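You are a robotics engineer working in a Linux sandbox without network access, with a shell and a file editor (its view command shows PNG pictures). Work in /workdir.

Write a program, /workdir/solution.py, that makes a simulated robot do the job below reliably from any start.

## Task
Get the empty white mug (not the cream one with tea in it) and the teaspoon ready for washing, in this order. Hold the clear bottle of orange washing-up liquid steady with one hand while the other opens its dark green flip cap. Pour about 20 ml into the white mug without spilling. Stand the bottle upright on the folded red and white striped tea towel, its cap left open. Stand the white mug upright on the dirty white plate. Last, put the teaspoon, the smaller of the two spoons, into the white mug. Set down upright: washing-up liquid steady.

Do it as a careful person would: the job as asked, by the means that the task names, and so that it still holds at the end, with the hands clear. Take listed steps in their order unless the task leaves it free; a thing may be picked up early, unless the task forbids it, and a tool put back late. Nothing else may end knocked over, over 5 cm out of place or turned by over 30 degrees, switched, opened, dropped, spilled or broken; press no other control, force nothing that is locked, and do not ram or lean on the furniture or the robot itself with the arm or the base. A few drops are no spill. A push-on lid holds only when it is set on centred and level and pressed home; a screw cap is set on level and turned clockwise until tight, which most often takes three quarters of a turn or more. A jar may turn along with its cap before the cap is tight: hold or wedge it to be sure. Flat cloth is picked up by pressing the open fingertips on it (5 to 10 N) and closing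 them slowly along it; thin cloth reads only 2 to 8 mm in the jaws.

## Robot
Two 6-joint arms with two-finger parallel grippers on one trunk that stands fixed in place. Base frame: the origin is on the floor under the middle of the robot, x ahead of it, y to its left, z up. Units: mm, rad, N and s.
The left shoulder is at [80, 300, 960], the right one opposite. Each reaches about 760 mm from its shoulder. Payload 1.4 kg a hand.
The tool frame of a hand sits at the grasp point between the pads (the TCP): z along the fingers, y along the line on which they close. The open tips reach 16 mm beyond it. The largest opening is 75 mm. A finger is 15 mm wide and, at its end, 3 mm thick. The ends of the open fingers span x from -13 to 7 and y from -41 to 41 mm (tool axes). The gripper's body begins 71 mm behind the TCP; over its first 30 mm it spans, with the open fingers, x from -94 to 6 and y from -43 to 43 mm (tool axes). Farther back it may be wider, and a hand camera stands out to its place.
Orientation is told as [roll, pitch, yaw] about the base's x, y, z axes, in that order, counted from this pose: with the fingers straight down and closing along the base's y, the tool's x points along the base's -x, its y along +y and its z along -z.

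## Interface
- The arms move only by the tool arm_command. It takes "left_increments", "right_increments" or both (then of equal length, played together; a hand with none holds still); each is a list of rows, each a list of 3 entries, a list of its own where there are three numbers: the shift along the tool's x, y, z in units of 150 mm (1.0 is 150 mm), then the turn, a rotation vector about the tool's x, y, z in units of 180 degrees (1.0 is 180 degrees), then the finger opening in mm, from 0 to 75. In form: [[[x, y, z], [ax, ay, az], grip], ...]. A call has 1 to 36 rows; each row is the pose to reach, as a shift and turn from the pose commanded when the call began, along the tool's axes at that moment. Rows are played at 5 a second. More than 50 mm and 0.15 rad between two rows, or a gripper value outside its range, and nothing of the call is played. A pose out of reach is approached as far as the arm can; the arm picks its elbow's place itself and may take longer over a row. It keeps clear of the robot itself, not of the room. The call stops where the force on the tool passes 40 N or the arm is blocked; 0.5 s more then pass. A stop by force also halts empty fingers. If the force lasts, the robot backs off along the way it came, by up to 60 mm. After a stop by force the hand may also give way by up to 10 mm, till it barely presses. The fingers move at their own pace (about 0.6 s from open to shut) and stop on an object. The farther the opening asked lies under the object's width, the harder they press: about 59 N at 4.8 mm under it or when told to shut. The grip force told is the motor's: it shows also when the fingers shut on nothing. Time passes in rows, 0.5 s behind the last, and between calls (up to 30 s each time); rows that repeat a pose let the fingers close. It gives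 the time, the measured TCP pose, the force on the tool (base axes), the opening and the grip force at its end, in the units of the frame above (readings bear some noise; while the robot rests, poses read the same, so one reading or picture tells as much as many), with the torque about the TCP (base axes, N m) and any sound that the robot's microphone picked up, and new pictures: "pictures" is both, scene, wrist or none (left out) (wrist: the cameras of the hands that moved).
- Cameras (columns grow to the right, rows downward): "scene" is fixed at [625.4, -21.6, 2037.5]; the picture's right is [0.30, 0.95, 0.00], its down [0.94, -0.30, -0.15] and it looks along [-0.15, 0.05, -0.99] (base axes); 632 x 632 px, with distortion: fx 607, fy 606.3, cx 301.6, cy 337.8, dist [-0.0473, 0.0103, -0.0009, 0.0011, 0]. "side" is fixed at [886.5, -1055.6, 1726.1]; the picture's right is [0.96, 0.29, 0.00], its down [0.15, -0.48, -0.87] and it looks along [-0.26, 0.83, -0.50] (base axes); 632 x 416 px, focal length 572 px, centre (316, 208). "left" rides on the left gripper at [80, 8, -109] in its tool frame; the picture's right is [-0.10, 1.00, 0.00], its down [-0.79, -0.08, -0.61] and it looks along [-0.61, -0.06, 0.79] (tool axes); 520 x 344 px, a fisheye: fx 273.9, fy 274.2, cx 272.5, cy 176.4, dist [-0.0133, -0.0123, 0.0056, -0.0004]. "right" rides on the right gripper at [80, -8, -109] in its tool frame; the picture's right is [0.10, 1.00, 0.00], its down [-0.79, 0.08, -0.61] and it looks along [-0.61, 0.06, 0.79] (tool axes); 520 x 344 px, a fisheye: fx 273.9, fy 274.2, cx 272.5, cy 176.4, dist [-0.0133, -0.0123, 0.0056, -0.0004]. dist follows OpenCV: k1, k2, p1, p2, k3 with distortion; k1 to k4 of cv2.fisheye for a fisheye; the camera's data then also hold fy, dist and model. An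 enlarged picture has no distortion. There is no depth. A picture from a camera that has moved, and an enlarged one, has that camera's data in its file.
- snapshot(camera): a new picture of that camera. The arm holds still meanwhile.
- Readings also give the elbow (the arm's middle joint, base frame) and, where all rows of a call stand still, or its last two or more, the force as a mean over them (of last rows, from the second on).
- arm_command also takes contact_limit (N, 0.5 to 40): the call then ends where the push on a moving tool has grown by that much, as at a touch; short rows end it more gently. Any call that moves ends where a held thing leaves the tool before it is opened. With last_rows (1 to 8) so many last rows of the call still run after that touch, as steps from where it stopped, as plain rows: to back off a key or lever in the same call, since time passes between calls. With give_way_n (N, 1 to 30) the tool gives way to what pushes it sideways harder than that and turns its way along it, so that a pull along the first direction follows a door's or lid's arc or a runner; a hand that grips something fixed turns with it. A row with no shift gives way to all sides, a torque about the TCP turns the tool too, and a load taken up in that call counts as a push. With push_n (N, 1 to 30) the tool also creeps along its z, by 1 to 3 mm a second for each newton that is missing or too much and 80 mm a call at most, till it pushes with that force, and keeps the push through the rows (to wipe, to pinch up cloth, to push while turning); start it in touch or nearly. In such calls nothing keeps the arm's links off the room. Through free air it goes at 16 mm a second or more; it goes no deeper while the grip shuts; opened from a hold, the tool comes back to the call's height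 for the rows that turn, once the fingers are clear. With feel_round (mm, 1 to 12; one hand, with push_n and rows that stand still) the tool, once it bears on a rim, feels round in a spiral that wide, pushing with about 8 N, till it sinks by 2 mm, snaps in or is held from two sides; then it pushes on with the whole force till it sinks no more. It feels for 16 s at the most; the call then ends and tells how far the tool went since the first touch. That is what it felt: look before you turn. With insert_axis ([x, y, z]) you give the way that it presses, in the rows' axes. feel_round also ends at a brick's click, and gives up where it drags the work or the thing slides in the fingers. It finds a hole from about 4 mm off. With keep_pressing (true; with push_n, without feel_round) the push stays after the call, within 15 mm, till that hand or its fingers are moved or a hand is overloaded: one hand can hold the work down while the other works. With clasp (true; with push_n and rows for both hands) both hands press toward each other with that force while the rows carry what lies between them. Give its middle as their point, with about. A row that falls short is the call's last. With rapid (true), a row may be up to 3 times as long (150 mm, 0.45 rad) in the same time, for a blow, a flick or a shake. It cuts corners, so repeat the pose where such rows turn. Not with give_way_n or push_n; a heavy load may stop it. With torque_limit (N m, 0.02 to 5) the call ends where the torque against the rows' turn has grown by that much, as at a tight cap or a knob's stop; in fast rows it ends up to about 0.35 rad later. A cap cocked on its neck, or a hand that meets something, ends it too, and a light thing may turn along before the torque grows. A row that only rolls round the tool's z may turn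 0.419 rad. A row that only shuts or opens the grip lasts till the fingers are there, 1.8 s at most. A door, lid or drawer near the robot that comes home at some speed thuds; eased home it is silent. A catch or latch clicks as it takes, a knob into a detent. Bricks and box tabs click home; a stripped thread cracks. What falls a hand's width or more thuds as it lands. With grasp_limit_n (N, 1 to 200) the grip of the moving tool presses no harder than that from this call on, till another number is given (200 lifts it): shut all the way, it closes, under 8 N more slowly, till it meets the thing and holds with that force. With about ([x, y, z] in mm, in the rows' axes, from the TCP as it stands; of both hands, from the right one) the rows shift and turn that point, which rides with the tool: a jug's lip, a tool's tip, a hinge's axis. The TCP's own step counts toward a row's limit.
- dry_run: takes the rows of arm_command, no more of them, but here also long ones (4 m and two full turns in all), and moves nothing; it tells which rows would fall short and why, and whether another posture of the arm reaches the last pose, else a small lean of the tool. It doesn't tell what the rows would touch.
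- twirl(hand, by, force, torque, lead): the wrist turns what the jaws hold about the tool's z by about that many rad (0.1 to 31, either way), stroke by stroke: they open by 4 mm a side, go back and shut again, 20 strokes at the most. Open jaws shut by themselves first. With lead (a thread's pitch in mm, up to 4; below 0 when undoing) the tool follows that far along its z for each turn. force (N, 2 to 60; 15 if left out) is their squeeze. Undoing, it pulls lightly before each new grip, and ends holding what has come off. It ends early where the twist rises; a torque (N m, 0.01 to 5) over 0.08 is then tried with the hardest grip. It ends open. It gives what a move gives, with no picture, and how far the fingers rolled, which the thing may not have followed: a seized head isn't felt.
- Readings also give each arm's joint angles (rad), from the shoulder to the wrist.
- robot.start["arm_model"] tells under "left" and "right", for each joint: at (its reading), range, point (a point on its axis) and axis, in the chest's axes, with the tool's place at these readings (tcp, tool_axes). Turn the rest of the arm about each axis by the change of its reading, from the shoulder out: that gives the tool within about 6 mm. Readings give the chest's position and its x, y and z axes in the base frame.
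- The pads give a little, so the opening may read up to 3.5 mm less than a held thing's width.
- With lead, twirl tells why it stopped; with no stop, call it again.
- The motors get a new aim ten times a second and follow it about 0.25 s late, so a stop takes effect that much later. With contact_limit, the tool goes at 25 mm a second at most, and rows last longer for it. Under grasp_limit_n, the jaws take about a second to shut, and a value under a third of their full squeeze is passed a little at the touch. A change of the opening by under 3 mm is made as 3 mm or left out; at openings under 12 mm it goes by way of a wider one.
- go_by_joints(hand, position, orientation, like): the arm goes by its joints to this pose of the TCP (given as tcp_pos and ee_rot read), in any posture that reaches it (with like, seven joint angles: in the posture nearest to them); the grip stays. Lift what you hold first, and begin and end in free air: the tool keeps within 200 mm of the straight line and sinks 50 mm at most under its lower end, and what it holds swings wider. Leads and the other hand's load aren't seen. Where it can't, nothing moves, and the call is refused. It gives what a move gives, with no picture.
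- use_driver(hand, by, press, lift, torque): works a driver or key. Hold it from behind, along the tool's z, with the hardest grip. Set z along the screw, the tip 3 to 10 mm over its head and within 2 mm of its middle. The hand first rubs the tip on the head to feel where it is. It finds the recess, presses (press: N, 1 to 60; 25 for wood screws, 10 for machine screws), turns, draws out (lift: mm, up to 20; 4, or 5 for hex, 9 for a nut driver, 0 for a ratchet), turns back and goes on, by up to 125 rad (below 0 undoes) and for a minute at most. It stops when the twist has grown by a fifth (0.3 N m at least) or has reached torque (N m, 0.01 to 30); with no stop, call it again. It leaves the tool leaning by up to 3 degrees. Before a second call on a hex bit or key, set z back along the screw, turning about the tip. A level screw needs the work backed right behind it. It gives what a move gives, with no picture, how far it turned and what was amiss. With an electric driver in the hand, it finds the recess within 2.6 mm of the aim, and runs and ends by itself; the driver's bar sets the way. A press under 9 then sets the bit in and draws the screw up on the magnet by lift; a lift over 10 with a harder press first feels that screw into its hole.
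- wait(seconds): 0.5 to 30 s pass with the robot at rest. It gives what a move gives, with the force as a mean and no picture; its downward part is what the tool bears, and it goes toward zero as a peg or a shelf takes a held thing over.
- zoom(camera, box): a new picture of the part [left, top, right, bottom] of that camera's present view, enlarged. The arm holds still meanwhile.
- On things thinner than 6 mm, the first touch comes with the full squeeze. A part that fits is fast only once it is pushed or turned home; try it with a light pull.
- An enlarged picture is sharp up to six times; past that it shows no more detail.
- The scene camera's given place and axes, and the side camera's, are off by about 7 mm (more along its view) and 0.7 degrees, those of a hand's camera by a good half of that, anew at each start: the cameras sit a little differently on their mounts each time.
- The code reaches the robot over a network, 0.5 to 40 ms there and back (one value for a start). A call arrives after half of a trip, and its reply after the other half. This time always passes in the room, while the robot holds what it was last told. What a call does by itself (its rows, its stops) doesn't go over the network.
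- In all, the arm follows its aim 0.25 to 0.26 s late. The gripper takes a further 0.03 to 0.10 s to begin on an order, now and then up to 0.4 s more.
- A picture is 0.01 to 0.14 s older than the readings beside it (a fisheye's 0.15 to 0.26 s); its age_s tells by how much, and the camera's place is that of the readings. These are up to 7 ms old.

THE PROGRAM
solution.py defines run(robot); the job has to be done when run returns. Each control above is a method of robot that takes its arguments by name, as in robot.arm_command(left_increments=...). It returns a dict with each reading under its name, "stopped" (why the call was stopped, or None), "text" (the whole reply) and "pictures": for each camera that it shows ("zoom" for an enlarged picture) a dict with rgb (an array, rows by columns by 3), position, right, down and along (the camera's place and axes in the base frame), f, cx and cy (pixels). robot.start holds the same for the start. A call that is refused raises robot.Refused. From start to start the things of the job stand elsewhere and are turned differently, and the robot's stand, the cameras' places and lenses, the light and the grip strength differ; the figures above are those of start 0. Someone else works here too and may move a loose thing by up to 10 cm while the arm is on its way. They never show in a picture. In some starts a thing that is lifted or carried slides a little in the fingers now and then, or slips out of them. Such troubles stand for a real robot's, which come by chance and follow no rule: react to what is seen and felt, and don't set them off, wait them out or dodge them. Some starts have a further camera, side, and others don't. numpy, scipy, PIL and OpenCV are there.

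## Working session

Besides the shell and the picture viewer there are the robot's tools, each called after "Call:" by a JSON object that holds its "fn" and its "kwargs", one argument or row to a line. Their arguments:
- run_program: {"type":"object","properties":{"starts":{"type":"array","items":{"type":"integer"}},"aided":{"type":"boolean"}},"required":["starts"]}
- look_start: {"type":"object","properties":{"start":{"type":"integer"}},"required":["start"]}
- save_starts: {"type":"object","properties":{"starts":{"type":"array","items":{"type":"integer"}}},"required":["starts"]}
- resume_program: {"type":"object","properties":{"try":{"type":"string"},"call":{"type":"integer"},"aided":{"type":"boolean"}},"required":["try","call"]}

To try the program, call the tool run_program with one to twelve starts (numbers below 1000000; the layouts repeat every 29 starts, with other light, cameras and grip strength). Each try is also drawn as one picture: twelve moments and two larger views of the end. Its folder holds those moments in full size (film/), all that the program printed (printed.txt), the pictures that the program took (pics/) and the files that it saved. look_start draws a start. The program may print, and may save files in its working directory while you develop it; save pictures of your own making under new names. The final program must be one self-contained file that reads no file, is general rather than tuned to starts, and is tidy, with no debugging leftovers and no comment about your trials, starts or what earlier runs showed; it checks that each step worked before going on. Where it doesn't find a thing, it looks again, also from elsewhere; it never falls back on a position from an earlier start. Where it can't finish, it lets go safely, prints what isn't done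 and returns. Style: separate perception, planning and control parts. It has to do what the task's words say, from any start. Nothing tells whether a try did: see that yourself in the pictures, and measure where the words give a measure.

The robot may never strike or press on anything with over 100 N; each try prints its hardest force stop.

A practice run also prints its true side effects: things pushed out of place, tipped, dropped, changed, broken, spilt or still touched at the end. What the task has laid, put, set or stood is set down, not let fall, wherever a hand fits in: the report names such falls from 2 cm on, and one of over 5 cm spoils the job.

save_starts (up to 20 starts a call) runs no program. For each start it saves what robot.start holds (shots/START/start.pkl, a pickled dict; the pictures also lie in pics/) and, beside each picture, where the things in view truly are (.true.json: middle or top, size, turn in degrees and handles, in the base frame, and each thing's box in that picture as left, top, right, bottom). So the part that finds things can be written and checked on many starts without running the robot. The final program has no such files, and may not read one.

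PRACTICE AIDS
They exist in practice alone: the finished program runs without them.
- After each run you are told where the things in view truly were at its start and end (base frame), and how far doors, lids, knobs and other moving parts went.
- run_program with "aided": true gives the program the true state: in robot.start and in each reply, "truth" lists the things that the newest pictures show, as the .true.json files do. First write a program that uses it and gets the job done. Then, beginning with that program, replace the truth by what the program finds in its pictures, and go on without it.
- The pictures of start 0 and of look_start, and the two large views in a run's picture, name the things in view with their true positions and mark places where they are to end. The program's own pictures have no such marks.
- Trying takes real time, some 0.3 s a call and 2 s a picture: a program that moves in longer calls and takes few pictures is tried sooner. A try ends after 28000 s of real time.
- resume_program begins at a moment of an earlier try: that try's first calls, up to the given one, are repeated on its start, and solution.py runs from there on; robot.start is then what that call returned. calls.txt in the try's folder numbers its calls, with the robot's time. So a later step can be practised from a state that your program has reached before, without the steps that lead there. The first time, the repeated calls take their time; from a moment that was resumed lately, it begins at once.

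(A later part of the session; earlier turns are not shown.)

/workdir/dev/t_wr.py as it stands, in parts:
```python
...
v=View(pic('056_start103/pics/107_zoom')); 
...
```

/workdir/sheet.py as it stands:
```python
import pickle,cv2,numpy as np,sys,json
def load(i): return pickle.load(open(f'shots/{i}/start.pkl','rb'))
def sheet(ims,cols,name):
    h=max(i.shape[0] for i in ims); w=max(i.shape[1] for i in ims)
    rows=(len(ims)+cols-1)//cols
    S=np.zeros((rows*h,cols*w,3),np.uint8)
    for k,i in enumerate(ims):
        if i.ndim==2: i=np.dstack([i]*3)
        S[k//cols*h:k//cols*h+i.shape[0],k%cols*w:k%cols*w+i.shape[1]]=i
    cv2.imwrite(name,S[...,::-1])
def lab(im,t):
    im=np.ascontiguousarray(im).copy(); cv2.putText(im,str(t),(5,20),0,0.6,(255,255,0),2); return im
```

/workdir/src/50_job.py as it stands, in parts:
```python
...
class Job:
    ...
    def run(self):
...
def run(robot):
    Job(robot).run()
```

View /workdir/view/a.png

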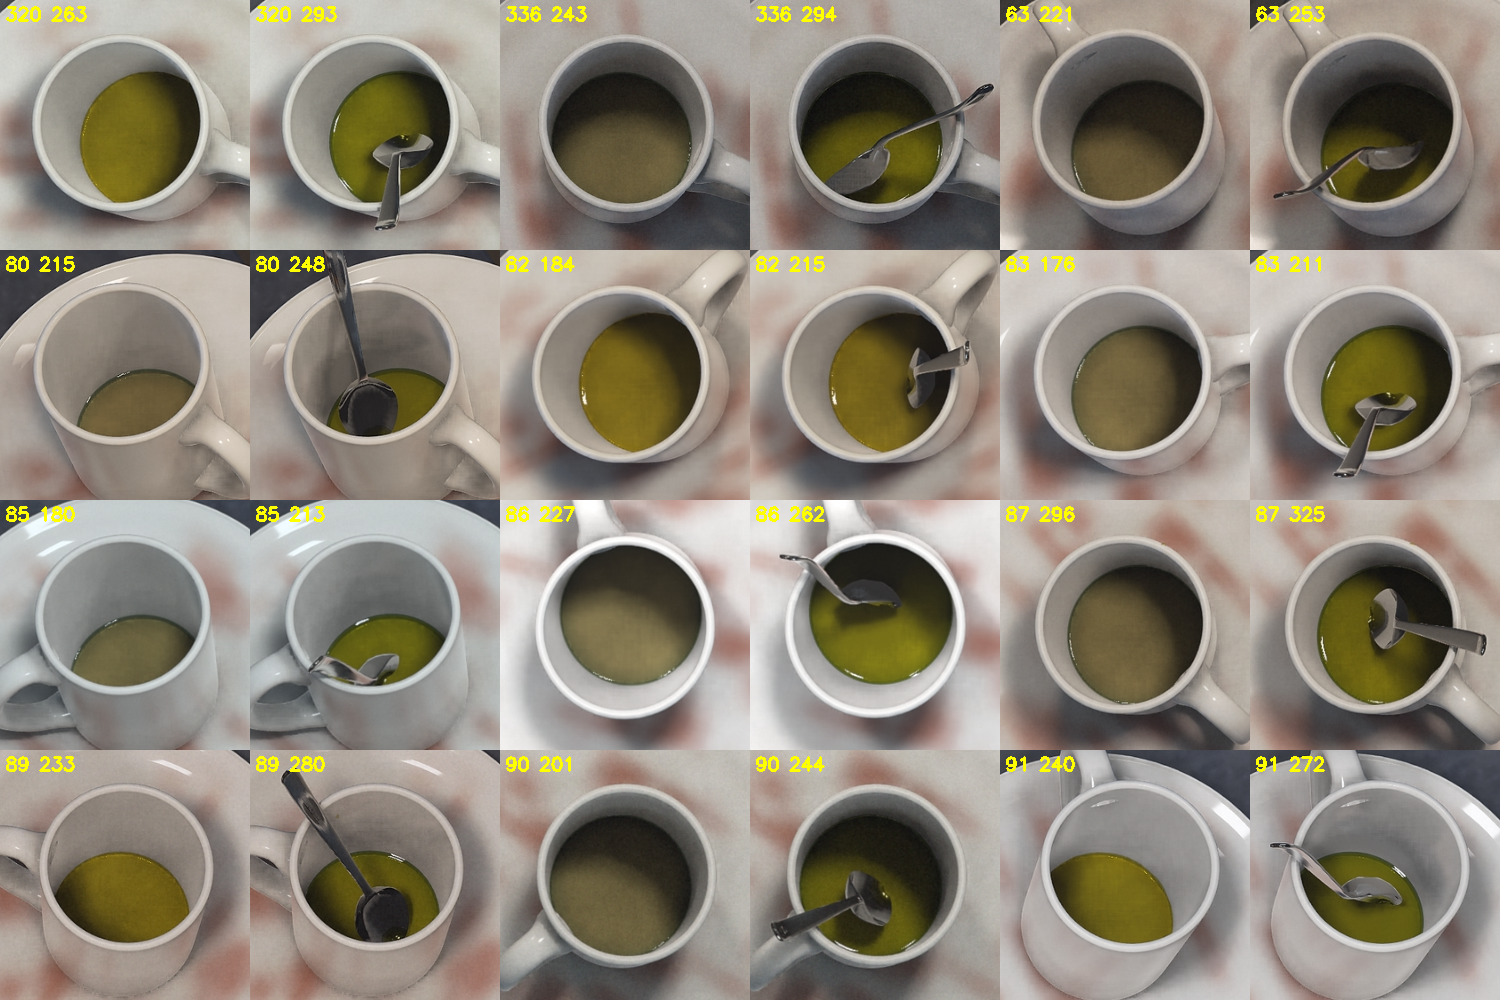

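```bash
cd /workdir && export PYTHONPATH=$PYTHONPATH:.:dev && for s in 336 89 90 87; do echo == $s; ls runs/073_start$s/pics | grep png | tail -32 | tr '\n' ' '; echo; done; cat /tmp/v.py; sed -n 1,12p dev/t_s6.py
```

```text
== 336
189_zoom.png 195_right.png 198_right.png 224_scene.png 225_zoom.png 226_zoom.png 227_zoom.png 228_zoom.png 232_right.png 236_right.png 241_scene.png 242_zoom.png 243_zoom.png 244_zoom.png 245_zoom.png 246_zoom.png 247_zoom.png 248_zoom.png 249_zoom.png 250_zoom.png 251_zoom.png 252_zoom.png 256_left.png 263_right.png 269_right.png 272_right.png 285_scene.png 286_zoom.png 291_scene.png 292_zoom.png 293_zoom.png 294_zoom.png 
== 89
149_left.png 166_scene.png 178_scene.png 179_zoom.png 180_zoom.png 181_zoom.png 182_zoom.png 187_right.png 190_right.png 213_scene.png 214_zoom.png 215_zoom.png 216_zoom.png 217_zoom.png 221_right.png 225_right.png 230_scene.png 231_zoom.png 232_zoom.png 233_zoom.png 234_zoom.png 235_zoom.png 238_left.png 244_right.png 249_right.png 253_right.png 271_scene.png 272_zoom.png 277_scene.png 278_zoom.png 279_zoom.png 280_zoom.png 
== 90
142_zoom.png 143_zoom.png 144_zoom.png 145_zoom.png 150_left.png 153_left.png 171_scene.png 182_scene.png 183_zoom.png 184_zoom.png 185_zoom.png 186_zoom.png 191_right.png 194_right.png 198_scene.png 199_zoom.png 200_zoom.png 201_zoom.png 202_zoom.png 203_zoom.png 204_zoom.png 205_zoom.png 209_left.png 213_right.png 219_right.png 222_right.png 235_scene.png 236_zoom.png 241_scene.png 242_zoom.png 243_zoom.png 244_zoom.png 
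== 87
209_scene.png 219_scene.png 220_zoom.png 221_zoom.png 222_zoom.png 223_zoom.png 227_right.png 231_right.png 247_scene.png 248_zoom.png 249_zoom.png 250_zoom.png 251_zoom.png 252_zoom.png 253_zoom.png 258_left.png 262_right.png 268_right.png 271_right.png 293_scene.png 294_zoom.png 295_zoom.png 296_zoom.png 297_zoom.png 301_right.png 304_right.png 316_scene.png 317_zoom.png 322_scene.png 323_zoom.png 324_zoom.png 325_zoom.png 
import sys,cv2,glob,numpy as np
from sheet import *
ims=[]
for f in sys.argv[2:]:
    size=int(sys.argv[1]); im=cv2.imread('runs/'+f+'.png')[...,::-1]; k=size/max(im.shape[:2]); im=cv2.resize(im,None,fx=k,fy=k,interpolation=cv2.INTER_AREA if k<1 else cv2.INTER_CUBIC)
    pad=np.zeros((size,size,3),np.uint8); pad[:im.shape[0],:im.shape[1]]=im[:size,:size]; ims.append(lab(pad,f.replace('pics/','')))
sheet(ims,1500//size,'view/a.png')
exec(open('dev/show.py').read().split("if __name__")[0]); exec(open('dev/show.py').read().split("'view/a.png')")[1])
np.set_printoptions(precision=2,suppress=True,linewidth=200)
def centre_of(v,z=907):
    p=v.picture; d=np.array([(v.size[0]/2-p['cx'])/p['f'],(v.size[1]/2-p['cy'])/p['f'],1]); d=v.camera[:3,:3]@d; e=place_of(v.camera); return (e+d*(z-e[2])/d[2])[:2]
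ims=[]
for run,n,g in (('056_start26','331',standing(428,-350,rad(171))),('056_start28','299',None)):
    v=View(pic('%s/pics/%s_zoom'%(run,n))); c=centre_of(v)
    o=strokes(spoon_corners(),130)
    print(v.picture['cx'],v.picture['cy'],v.picture['f'],c)
    best=max((v.fit(o,standing(*c,y),spread(8,yaw=.15)) for y in rad(np.arange(0,360,20))),key=lambda s:s.score)
    s=measure_spoon(v,best.pose); bowl=v.agreement(o[o[:,0,0]>23],s.pose); large=max(v.fit(o*189/140,s.pose@shift(x),spread(4,yaw=.03)).score for x in (-24,24))
    print(place_of(s.pose),np.degrees(yaw_of(s.pose)),'fit',best.score,'bowl',bowl,'larger',large,'final',s.score)
```

```bash
cd /workdir && sed -n 560,842p src/20_perception.py
```

```text
def shadow_of(view, balls, margin=20):
    """The cells that these balls (x, y, z, radius) hide from the camera."""
    eye, shadow = place_of(view.camera), np.zeros(GRID.shape[:2], np.uint8)
    for ball, centre in zip(balls, cells(along_sight(view, balls[:, :3]))):
        gain = (eye[2] - WORKTOP) / (eye[2] - ball[2])
        cv2.circle(shadow, np.int32(centre), int((ball[3] + margin) * gain / CELL), 1, -1)
    return shadow


def unhidden(view, points, balls, margin=20):
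    return look_up(shadow_of(view, balls, margin), cells(along_sight(view, points))) == 0


def hull_of(name, pose):
    """Points whose convex hull holds a thing."""
    points = {"bottle": np.vstack([bottle_body(), ring(32, LID_TOP)]),
              "mug": np.vstack([ring(MUG_RADIUS, 0), ring(MUG_RADIUS, MUG_HEIGHT), [(80, 0, 20), (80, 0, 85)]]),
              "plate": ring(PLATE_RADIUS, PLATE_RIM), "towel": towel_corners() * 1.03, "spoon": spoon_corners()}[name]
    return transform(pose, points)


# --- What the robot knows of the room


@dataclass
class Scene:
    """The job's things, and for each cell its distance to other things and to the bare worktop's border.
    liquid_in_mug is None while that is not known."""
    poses: dict = field(default_factory=dict)
    lid_angle: float = 0.0
    liquid_in_mug: bool = None
    spoon_in_mug: bool = False
    clutter: np.ndarray = field(default_factory=lambda: np.full(GRID.shape[:2], 1000, np.float32))
    bare: np.ndarray = field(default_factory=lambda: np.zeros(GRID.shape[:2], np.float32))

    def distance(self, name, other):
        return length(place_of(self.poses[name] - self.poses[other])[:2])

    def ground(self, points):
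        """How high the plate or the towel rises from the worktop under these points."""
        on_plate, on_towel = (transform(inverse(self.poses[name]), points)[..., :2] for name in ("plate", "towel"))
        return np.maximum(np.interp(length(on_plate), [WELL_RADIUS, PLATE_RADIUS], [PLATE_WELL, PLATE_RIM], right=0),
                          TOWEL_HEIGHT * (abs(on_towel).max(-1) < TOWEL_SIDE / 2))

    def supported(self, name, pose):
        """How a thing rests at this place: upright on what is under it, or, the spoon, tipped till it lies lowest."""
        level = standing(*place_of(pose)[:2], yaw_of(pose))
        if name != "spoon":
            heights = [height for support, height in SUPPORT_HEIGHT.items()
                       if length(place_of(pose - self.poses[support])[:2]) < 75]
            return level @ shift(z=max(heights, default=0))
        along, slopes = np.linspace(-70, 70, 57), np.linspace(-0.4, 0.4, 41)
        underside = np.interp(along, [-70, -45, 10, 45, 70], [0, 2, 11, 0, 8])
        heights = (self.ground(place_of(level @ shift(along))) - underside - np.outer(slopes, along - 8)).max(-1)
        return level @ shift(8, 0, heights.min()) @ turn("y", -slopes[heights.argmin()]) @ shift(-8)


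class Calibration:
    """A Kalman filter for the scene camera's offset and for the zeros of both arms' joints."""

    OFFSET, ZEROS = np.array([20.0, 20.0]), np.array([0.015, 0.02, 0.02, 0.045, 0.045, 0.045])
    THING = spread(3.0, 1.0, 0.03, 0.005)
    DRIFT, GATE = 0.2, 45.0

    def __init__(self, models):
        self.models = models
        self.covariance = np.diag(np.concatenate([self.OFFSET, self.ZEROS, self.ZEROS]) ** 2)
        for model in models:
            model.offset, model.zero = np.zeros(3), np.zeros(6)

    def slots(self, model):
        return 2 + 6 * self.models.index(model) + np.arange(6)

    def loosen(self, model, share=1.0):
        """The zeros change a little with the arm's posture."""
        self.covariance[self.slots(model), self.slots(model)] += (share * self.DRIFT * self.ZEROS) ** 2

    def effects(self, model, joints, point):
        """How each unknown shifts and turns a point that rides with the hand."""
        effects = np.eye(6, 14) * [[1], [1], [0], [0], [0], [0]]
        effects[:, self.slots(model)] = model.jacobian(joints, transform(inverse(model.pose(joints)), point)).T
        return effects

    def doubt(self, model, joints, point):
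        """The covariance of the twist by which a thing at that point may seem to be off."""
        effects = self.effects(model, joints, point)
        return effects @ self.covariance @ effects.T + self.THING

    def learn(self, model, joints, sighting, held=False):
        """Take in a sighting of a standing thing by the hand's camera, or of a held one by the scene camera.
        Gives the twist by which the thing itself is taken to be off, or None for a sighting that cannot be."""
        effects = self.effects(model, joints, sighting.centre) * (1 if held else -1)
        expected = effects @ self.covariance @ effects.T + self.THING
        weights = np.linalg.solve(np.eye(6) + sighting.information @ expected, sighting.information)
        if sighting.twist @ weights @ sighting.twist > self.GATE:
            return None
        gain = self.covariance @ effects.T @ weights
        change = gain @ sighting.twist
        self.covariance -= gain @ effects @ self.covariance
        for each in self.models:
            each.offset = each.offset + [*change[:2], 0]
            each.zero = each.zero + change[self.slots(each)]
        return self.THING @ weights @ sighting.twist


class Eyes:
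    """Takes the pictures and keeps the scene and the calibration up to date."""

    LEAST_SCORE = {"plate": 0.4, "towel": 0.6, "bottle": 0.38, "mug": 0.44, "spoon": 0.38}
    LEAST_SCORE_FROM_HAND = {**LEAST_SCORE, "spoon": 0.54}
    # How a thing is spotted in an overview and measured in an enlarged picture, and the height to centre that on.
    CLOSE_LOOKS = {"bottle": (spot_bottle, measure_bottle, 150), "mug": (spot_mug, measure_mug, 70),
                   "spoon": (spot_spoon, measure_spoon, 0)}

    def __init__(self, link, arms):
        self.link, self.arms = link, arms
        self.scene, self.scores, self.found_in, self.mug_before = Scene(), {}, {}, None
        self.overview = View(link.readings["pictures"]["scene"])
        self.calibration = Calibration([arm.model for arm in arms])
        self.lenses = {arm: link.readings["pictures"][arm.side] for arm in arms}
        self.mounts = {arm: self.find_mount(arm, self.lenses[arm]) for arm in arms}

    @staticmethod
    def find_mount(arm, picture):
        """The hand camera's true pose in the tool's frame, from where it sees the fingers."""
        told = inverse(arm.nominal.pose(arm.joints)) @ camera_pose(picture)
        fingers = View(picture, told).fit(finger_outline(arm.gap), np.eye(4), spread(4, 4, 0.007, 0.007))
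        return inverse(fingers.pose) @ told if fingers.score > 0.4 else told

    def picture(self, camera):
        return self.link.call("snapshot", camera=camera)["pictures"][camera]

    def close_up(self, point, radius=100):
        return View(self.link.call("zoom", camera="scene", box=self.overview.box(point, radius))["pictures"]["zoom"])

    def hand_view(self, arm, point=None, radius=42):
        """What a hand's camera sees once the arm is at rest; enlarged round a point if one is given."""
        self.link.call("wait", seconds=0.5)
        camera = arm.pose @ self.mounts[arm]
        if point is None:
            return View(self.picture(arm.side), camera)
        box = View(self.lenses[arm], camera).box(point, radius)
        return View(self.link.call("zoom", camera=arm.side, box=box)["pictures"]["zoom"], camera)

    def renew_overview(self):
        self.overview = View(self.picture("scene"))

    def forget_calibration(self):
        self.calibration = Calibration(self.calibration.models)

    def note(self, name, sighting, arm):
        """Take a sighting into the scene if it is good enough, and tell whether it is."""
        if sighting.score < (self.LEAST_SCORE if arm is None else self.LEAST_SCORE_FROM_HAND)[name]:
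            return False
        self.scene.poses[name], self.scores[name], self.found_in[name] = sighting.pose, sighting.score, self.overview
        if sighting.lid is not None:
            self.scene.lid_angle = sighting.lid
        return True

    def measure(self, name, guess, arm=None):
        _, measure, height = self.CLOSE_LOOKS[name]
        point = transform(guess, height * UP)
        return measure(self.close_up(point) if arm is None else self.hand_view(arm, point, 100), guess)

    def find(self, name, arm=None):
        """Look for a thing where it was last and then all over. A hand's camera, which tells like things apart
        less well than the one above, keeps to the neighbourhood of where the thing was."""
        scene, view = self.scene, self.overview if arm is None else self.hand_view(arm)
        if name not in self.CLOSE_LOOKS:
            return self.note(name, {"plate": find_plate, "towel": find_towel}[name](view), arm)

        def guesses():
            if name in scene.poses:
                yield scene.poses[name]
                if name == "spoon":
                    yield from spot_fallen_spoon(self.overview, self.found_in[name])
            for guess in self.CLOSE_LOOKS[name][0](view, scene.poses):
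                if arm is None or length(place_of(guess - scene.poses.get(name, guess))) < 250:
                    yield guess
        sightings, certain = [], max(self.LEAST_SCORE[name] + 0.1, 0.85 * self.scores.get(name, 0))
        for guess in filter(lambda guess: view.shows(place_of(guess)), guesses()):
            sightings.append(self.measure(name, scene.supported(name, guess), arm))
            if sightings[-1].score > certain:
                break
        return bool(sightings) and self.note(name, max(sightings, key=lambda sighting: sighting.score), arm)

    def map_worktop(self, robot_balls):
        """Note what else is on the worktop, and where it is bare."""
        view, worktop = self.overview, find_worktop(self.overview)
        open_to_view = shadow_of(view, robot_balls) == 0
        clutter = find_clutter(view, (worktop > 10) & open_to_view & beside(view, self.scene.poses))
        bare = (worktop > 0) & open_to_view & view.shows(grid_points(0)) & ~clutter
        self.scene.clutter, self.scene.bare = (np.float32(ndimage.distance_transform_edt(region) * CELL)
                                               for region in (~clutter, bare))

    def look_at_lid(self):
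        """Note how far the held bottle's lid is open."""
        bottle = self.scene.poses["bottle"]
        seen = measure_bottle(self.close_up(transform(bottle, 150 * UP)), bottle, rad(16))
        if seen.score < 0.3:
            raise Trouble("the lid is not to be seen")
        self.scene.poses["bottle"], self.scene.lid_angle = seen.pose, seen.lid

    def look_for_liquid(self, robot_balls):
        """Note whether there is liquid in the mug, if enough of its floor shows. Glare may whiten most of it."""
        if self.scene.liquid_in_mug:
            return
        mug = self.scene.poses["mug"]
        view = self.close_up(transform(mug, 70 * UP))
        floor, rim = mug_floor(view, mug), transform(mug, ring(MUG_RADIUS - 1.6, MUG_HEIGHT))
        floor, rim = (points[unhidden(view, points, robot_balls)] for points in (floor, rim))
        if len(floor) > 10 and len(rim) > 10 and view.agreement(rim_outline(), mug, 2.0) > 0.15:
            floor, rim = (look_up(blur(warmth(view.colour), 2), view.project(points)) for points in (floor, rim))
            self.scene.liquid_in_mug = bool(np.percentile(floor, 95) - np.median(rim) > 0.2)

    def mug_view(self, mug):
        return self.close_up(transform(mug, 70 * UP), 130)

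    def remember_mug(self):
        """Keep a picture of the mug without the spoon, to compare later ones with."""
        mug = self.scene.poses["mug"]
        self.mug_before = self.mug_view(mug), mug

    def swung_grasp(self, arm, robot_balls):
        """The grasp as it is now, if the spoon over the mug is seen to have swung between the fingertips.
        Nearly shut fingers hold it by its faces."""
        earlier, mug = self.mug_before
        spoon, tips = arm.pose @ inverse(arm.grasp), arm.pose @ TIP_CORNER
        guesses = tips @ turn("y", rad(np.arange(-72, 73, 6))) @ inverse(tips) @ spoon
        rolls = rad([-90, 90] if arm.gap < 4 else [0])
        seen = measure_hanging_spoon(self.mug_view(mug).since(earlier), guesses, rolls, robot_balls)
        miss = transform(seen.pose - spoon, spoon_bowl().mean(0))
        return inverse(seen.pose) @ arm.pose if seen.score > 0.42 and length(miss[:2]) > 12 else None

    def look_for_spoon_in_mug(self, robot_balls):
        """Note whether something has come into the mug's mouth, other than a spoon that leans on it from outside."""
        (earlier, mug_earlier), mug = self.mug_before, self.scene.poses["mug"]
        view = self.mug_view(mug)
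        change = mouth_of(view, mug) - mouth_of(earlier, mug_earlier)
        in_mouth = np.mean(abs(change - np.median(change, 0)).max(-1) > 0.3) > 0.015
        self.scene.spoon_in_mug = in_mouth and not bowl_beside(view, earlier, mug, robot_balls)

    def confirm(self, name, robot_balls):
        """Make sure that what the robot does not hide of a thing is still where it was in the overview."""
        view, pose = View(self.picture("scene")), self.scene.poses[name]
        outline = outline_of(name, view, pose)
        outline = outline[unhidden(view, transform(pose, outline[:, 0]), robot_balls)]
        if len(outline) > 24 and view.agreement(outline, pose, 1.5) < 0.5 * self.overview.agreement(outline, pose, 1.5):
            raise Trouble(f"the {name} has been moved")

    def watch_pouring(self, arm):
        """Look from above at the mug and at the tilted bottle's cap beside it."""
        bottle = arm.pose @ inverse(arm.grasp)
        spout, mouth = transform(bottle, COLLAR_TOP * UP), transform(self.scene.poses["mug"], MUG_HEIGHT * UP)
        view = self.close_up((spout + mouth) / 2)
        mug = view.fit(rim_outline(), self.scene.poses["mug"], spread(4))
        if mug.score < 0.25:
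            raise Trouble("the mug is not where it was")
        self.scene.poses["mug"] = mug.pose
        cap = measure_tilted_cap(view, bottle, self.scene.lid_angle)
        if cap.score < 0.25:
            raise Trouble("the bottle's cap is not where it should be")
        spouts = transform(np.array([cap.pose, bottle @ shift(z=-1)]), COLLAR_TOP * UP)
        miss, per_slide = along_sight(view, spouts, spout[2]) - spout[:2]
        if length(miss) > 18:
            arm.grasp = shift(z=np.clip(miss @ per_slide / (per_slide @ per_slide), 0, 40)) @ arm.grasp
            raise Trouble("the bottle has slid in the fingers")
        arm.grasp = inverse(shift(*miss) @ bottle) @ arm.pose

    def sight(self, arm, part):
        """Look at a standing thing with a hand's camera, and bring hand and thing into agreement."""
        name = "bottle" if part == "cap" else part
        pose = self.scene.poses[name]
        view = self.hand_view(arm, transform(pose, 207 * UP) if part == "cap" else None)
        outline = outline_of(part, view, pose, self.scene.lid_angle)
        self.calibration.loosen(arm.model)
        seen = view.fit(outline, pose, self.calibration.doubt(arm.model, arm.joints, middle_of(outline, pose)))
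        error = self.calibration.learn(arm.model, arm.joints, seen) if seen.score > 0.3 else None
        if error is None:
            raise Trouble(f"the {arm.side} hand does not see the {part} where it was")
        self.scene.poses[name] = nudged(pose, seen.centre, error * [1, 1, 1, 0, 0, 1])
```

```bash
cd /workdir && export PYTHONPATH=$PYTHONPATH:.:dev && python3 /tmp/v.py 375 073_start336/pics/{224_scene,232_right,236_right,241_scene} 073_start89/pics/{213_scene,221_right,225_right,230_scene} 073_start90/pics/{182_scene,191_right,194_right,198_scene}
```

```text
(no output)
```

View /workdir/view/a.png

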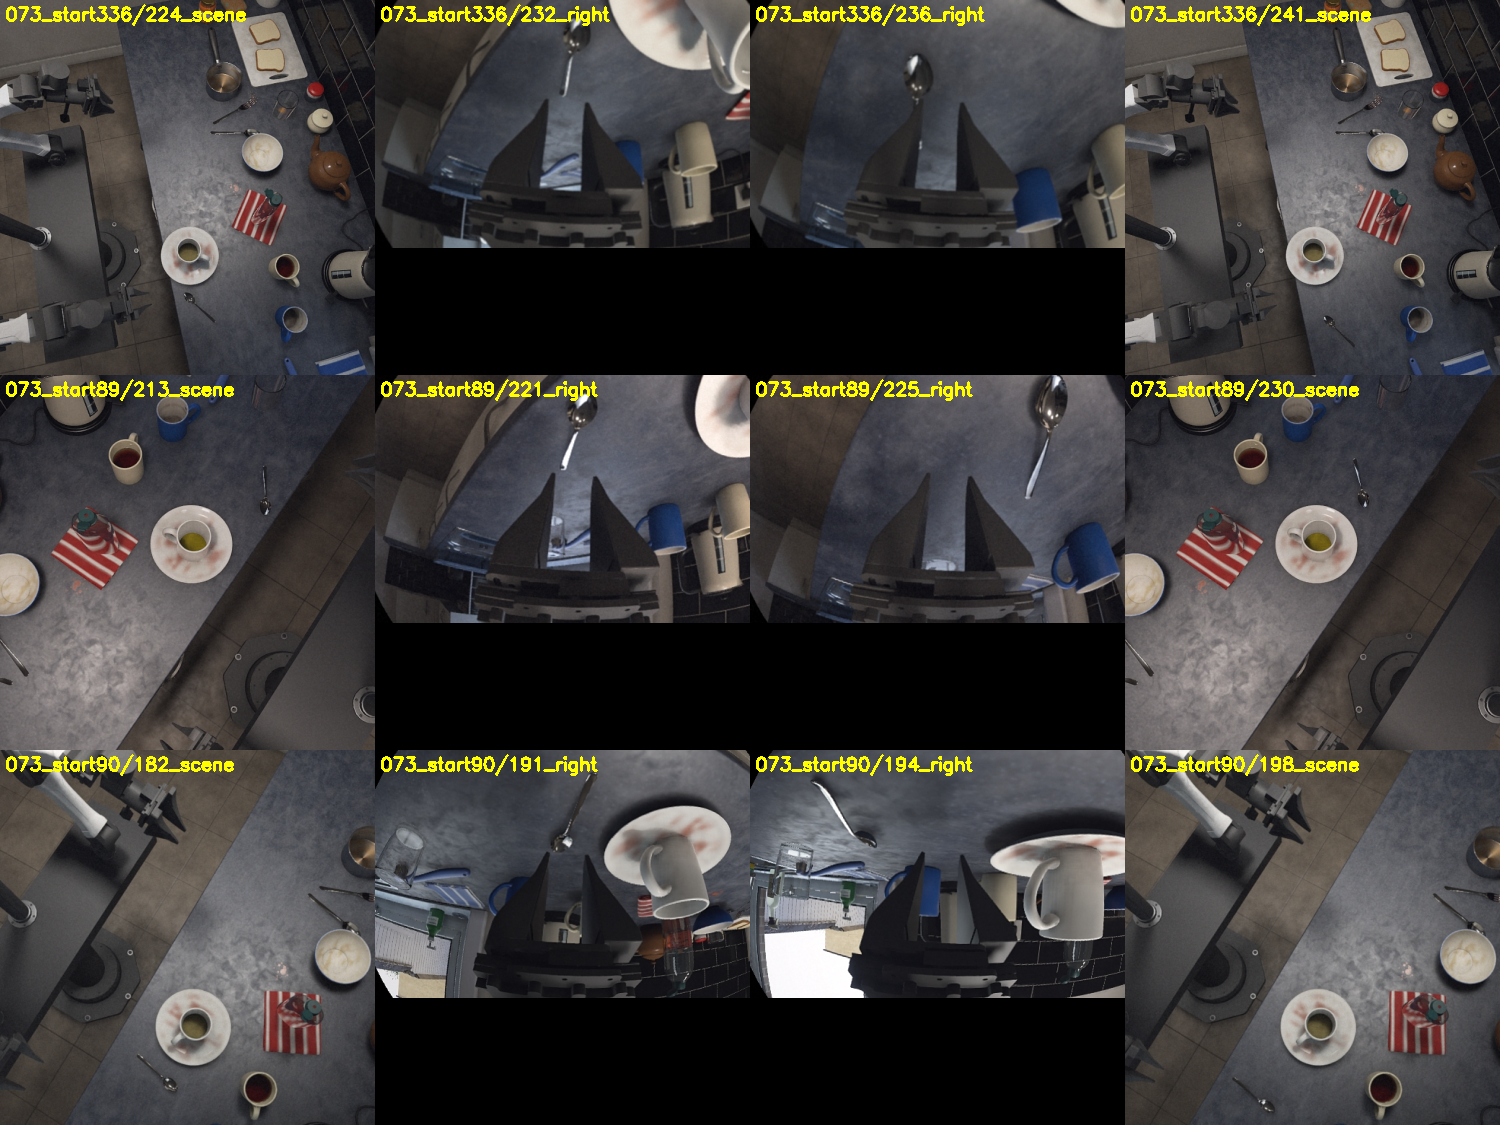

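```bash
cd /workdir && export PYTHONPATH=$PYTHONPATH:.:dev && python3 - <<'E'
import glob,subprocess
a=[]
for s in (320,336,63,80,82,83,85,86,87,89,90,91):
    f=sorted(glob.glob(f'runs/073_start{s}/pics/*_scene.png'))
    if s in (336,89,90,80): a.append(f[0][5:-4])
for s in (320,336,63,80,82,83,85,86,87,89,90,91):
    f=sorted(glob.glob(f'runs/073_start{s}/pics/*_scene.png')); a.append(f[-1][5:-4])
subprocess.run(['python3','/tmp/v.py','375']+a)
E
```

```text
(no output)
```

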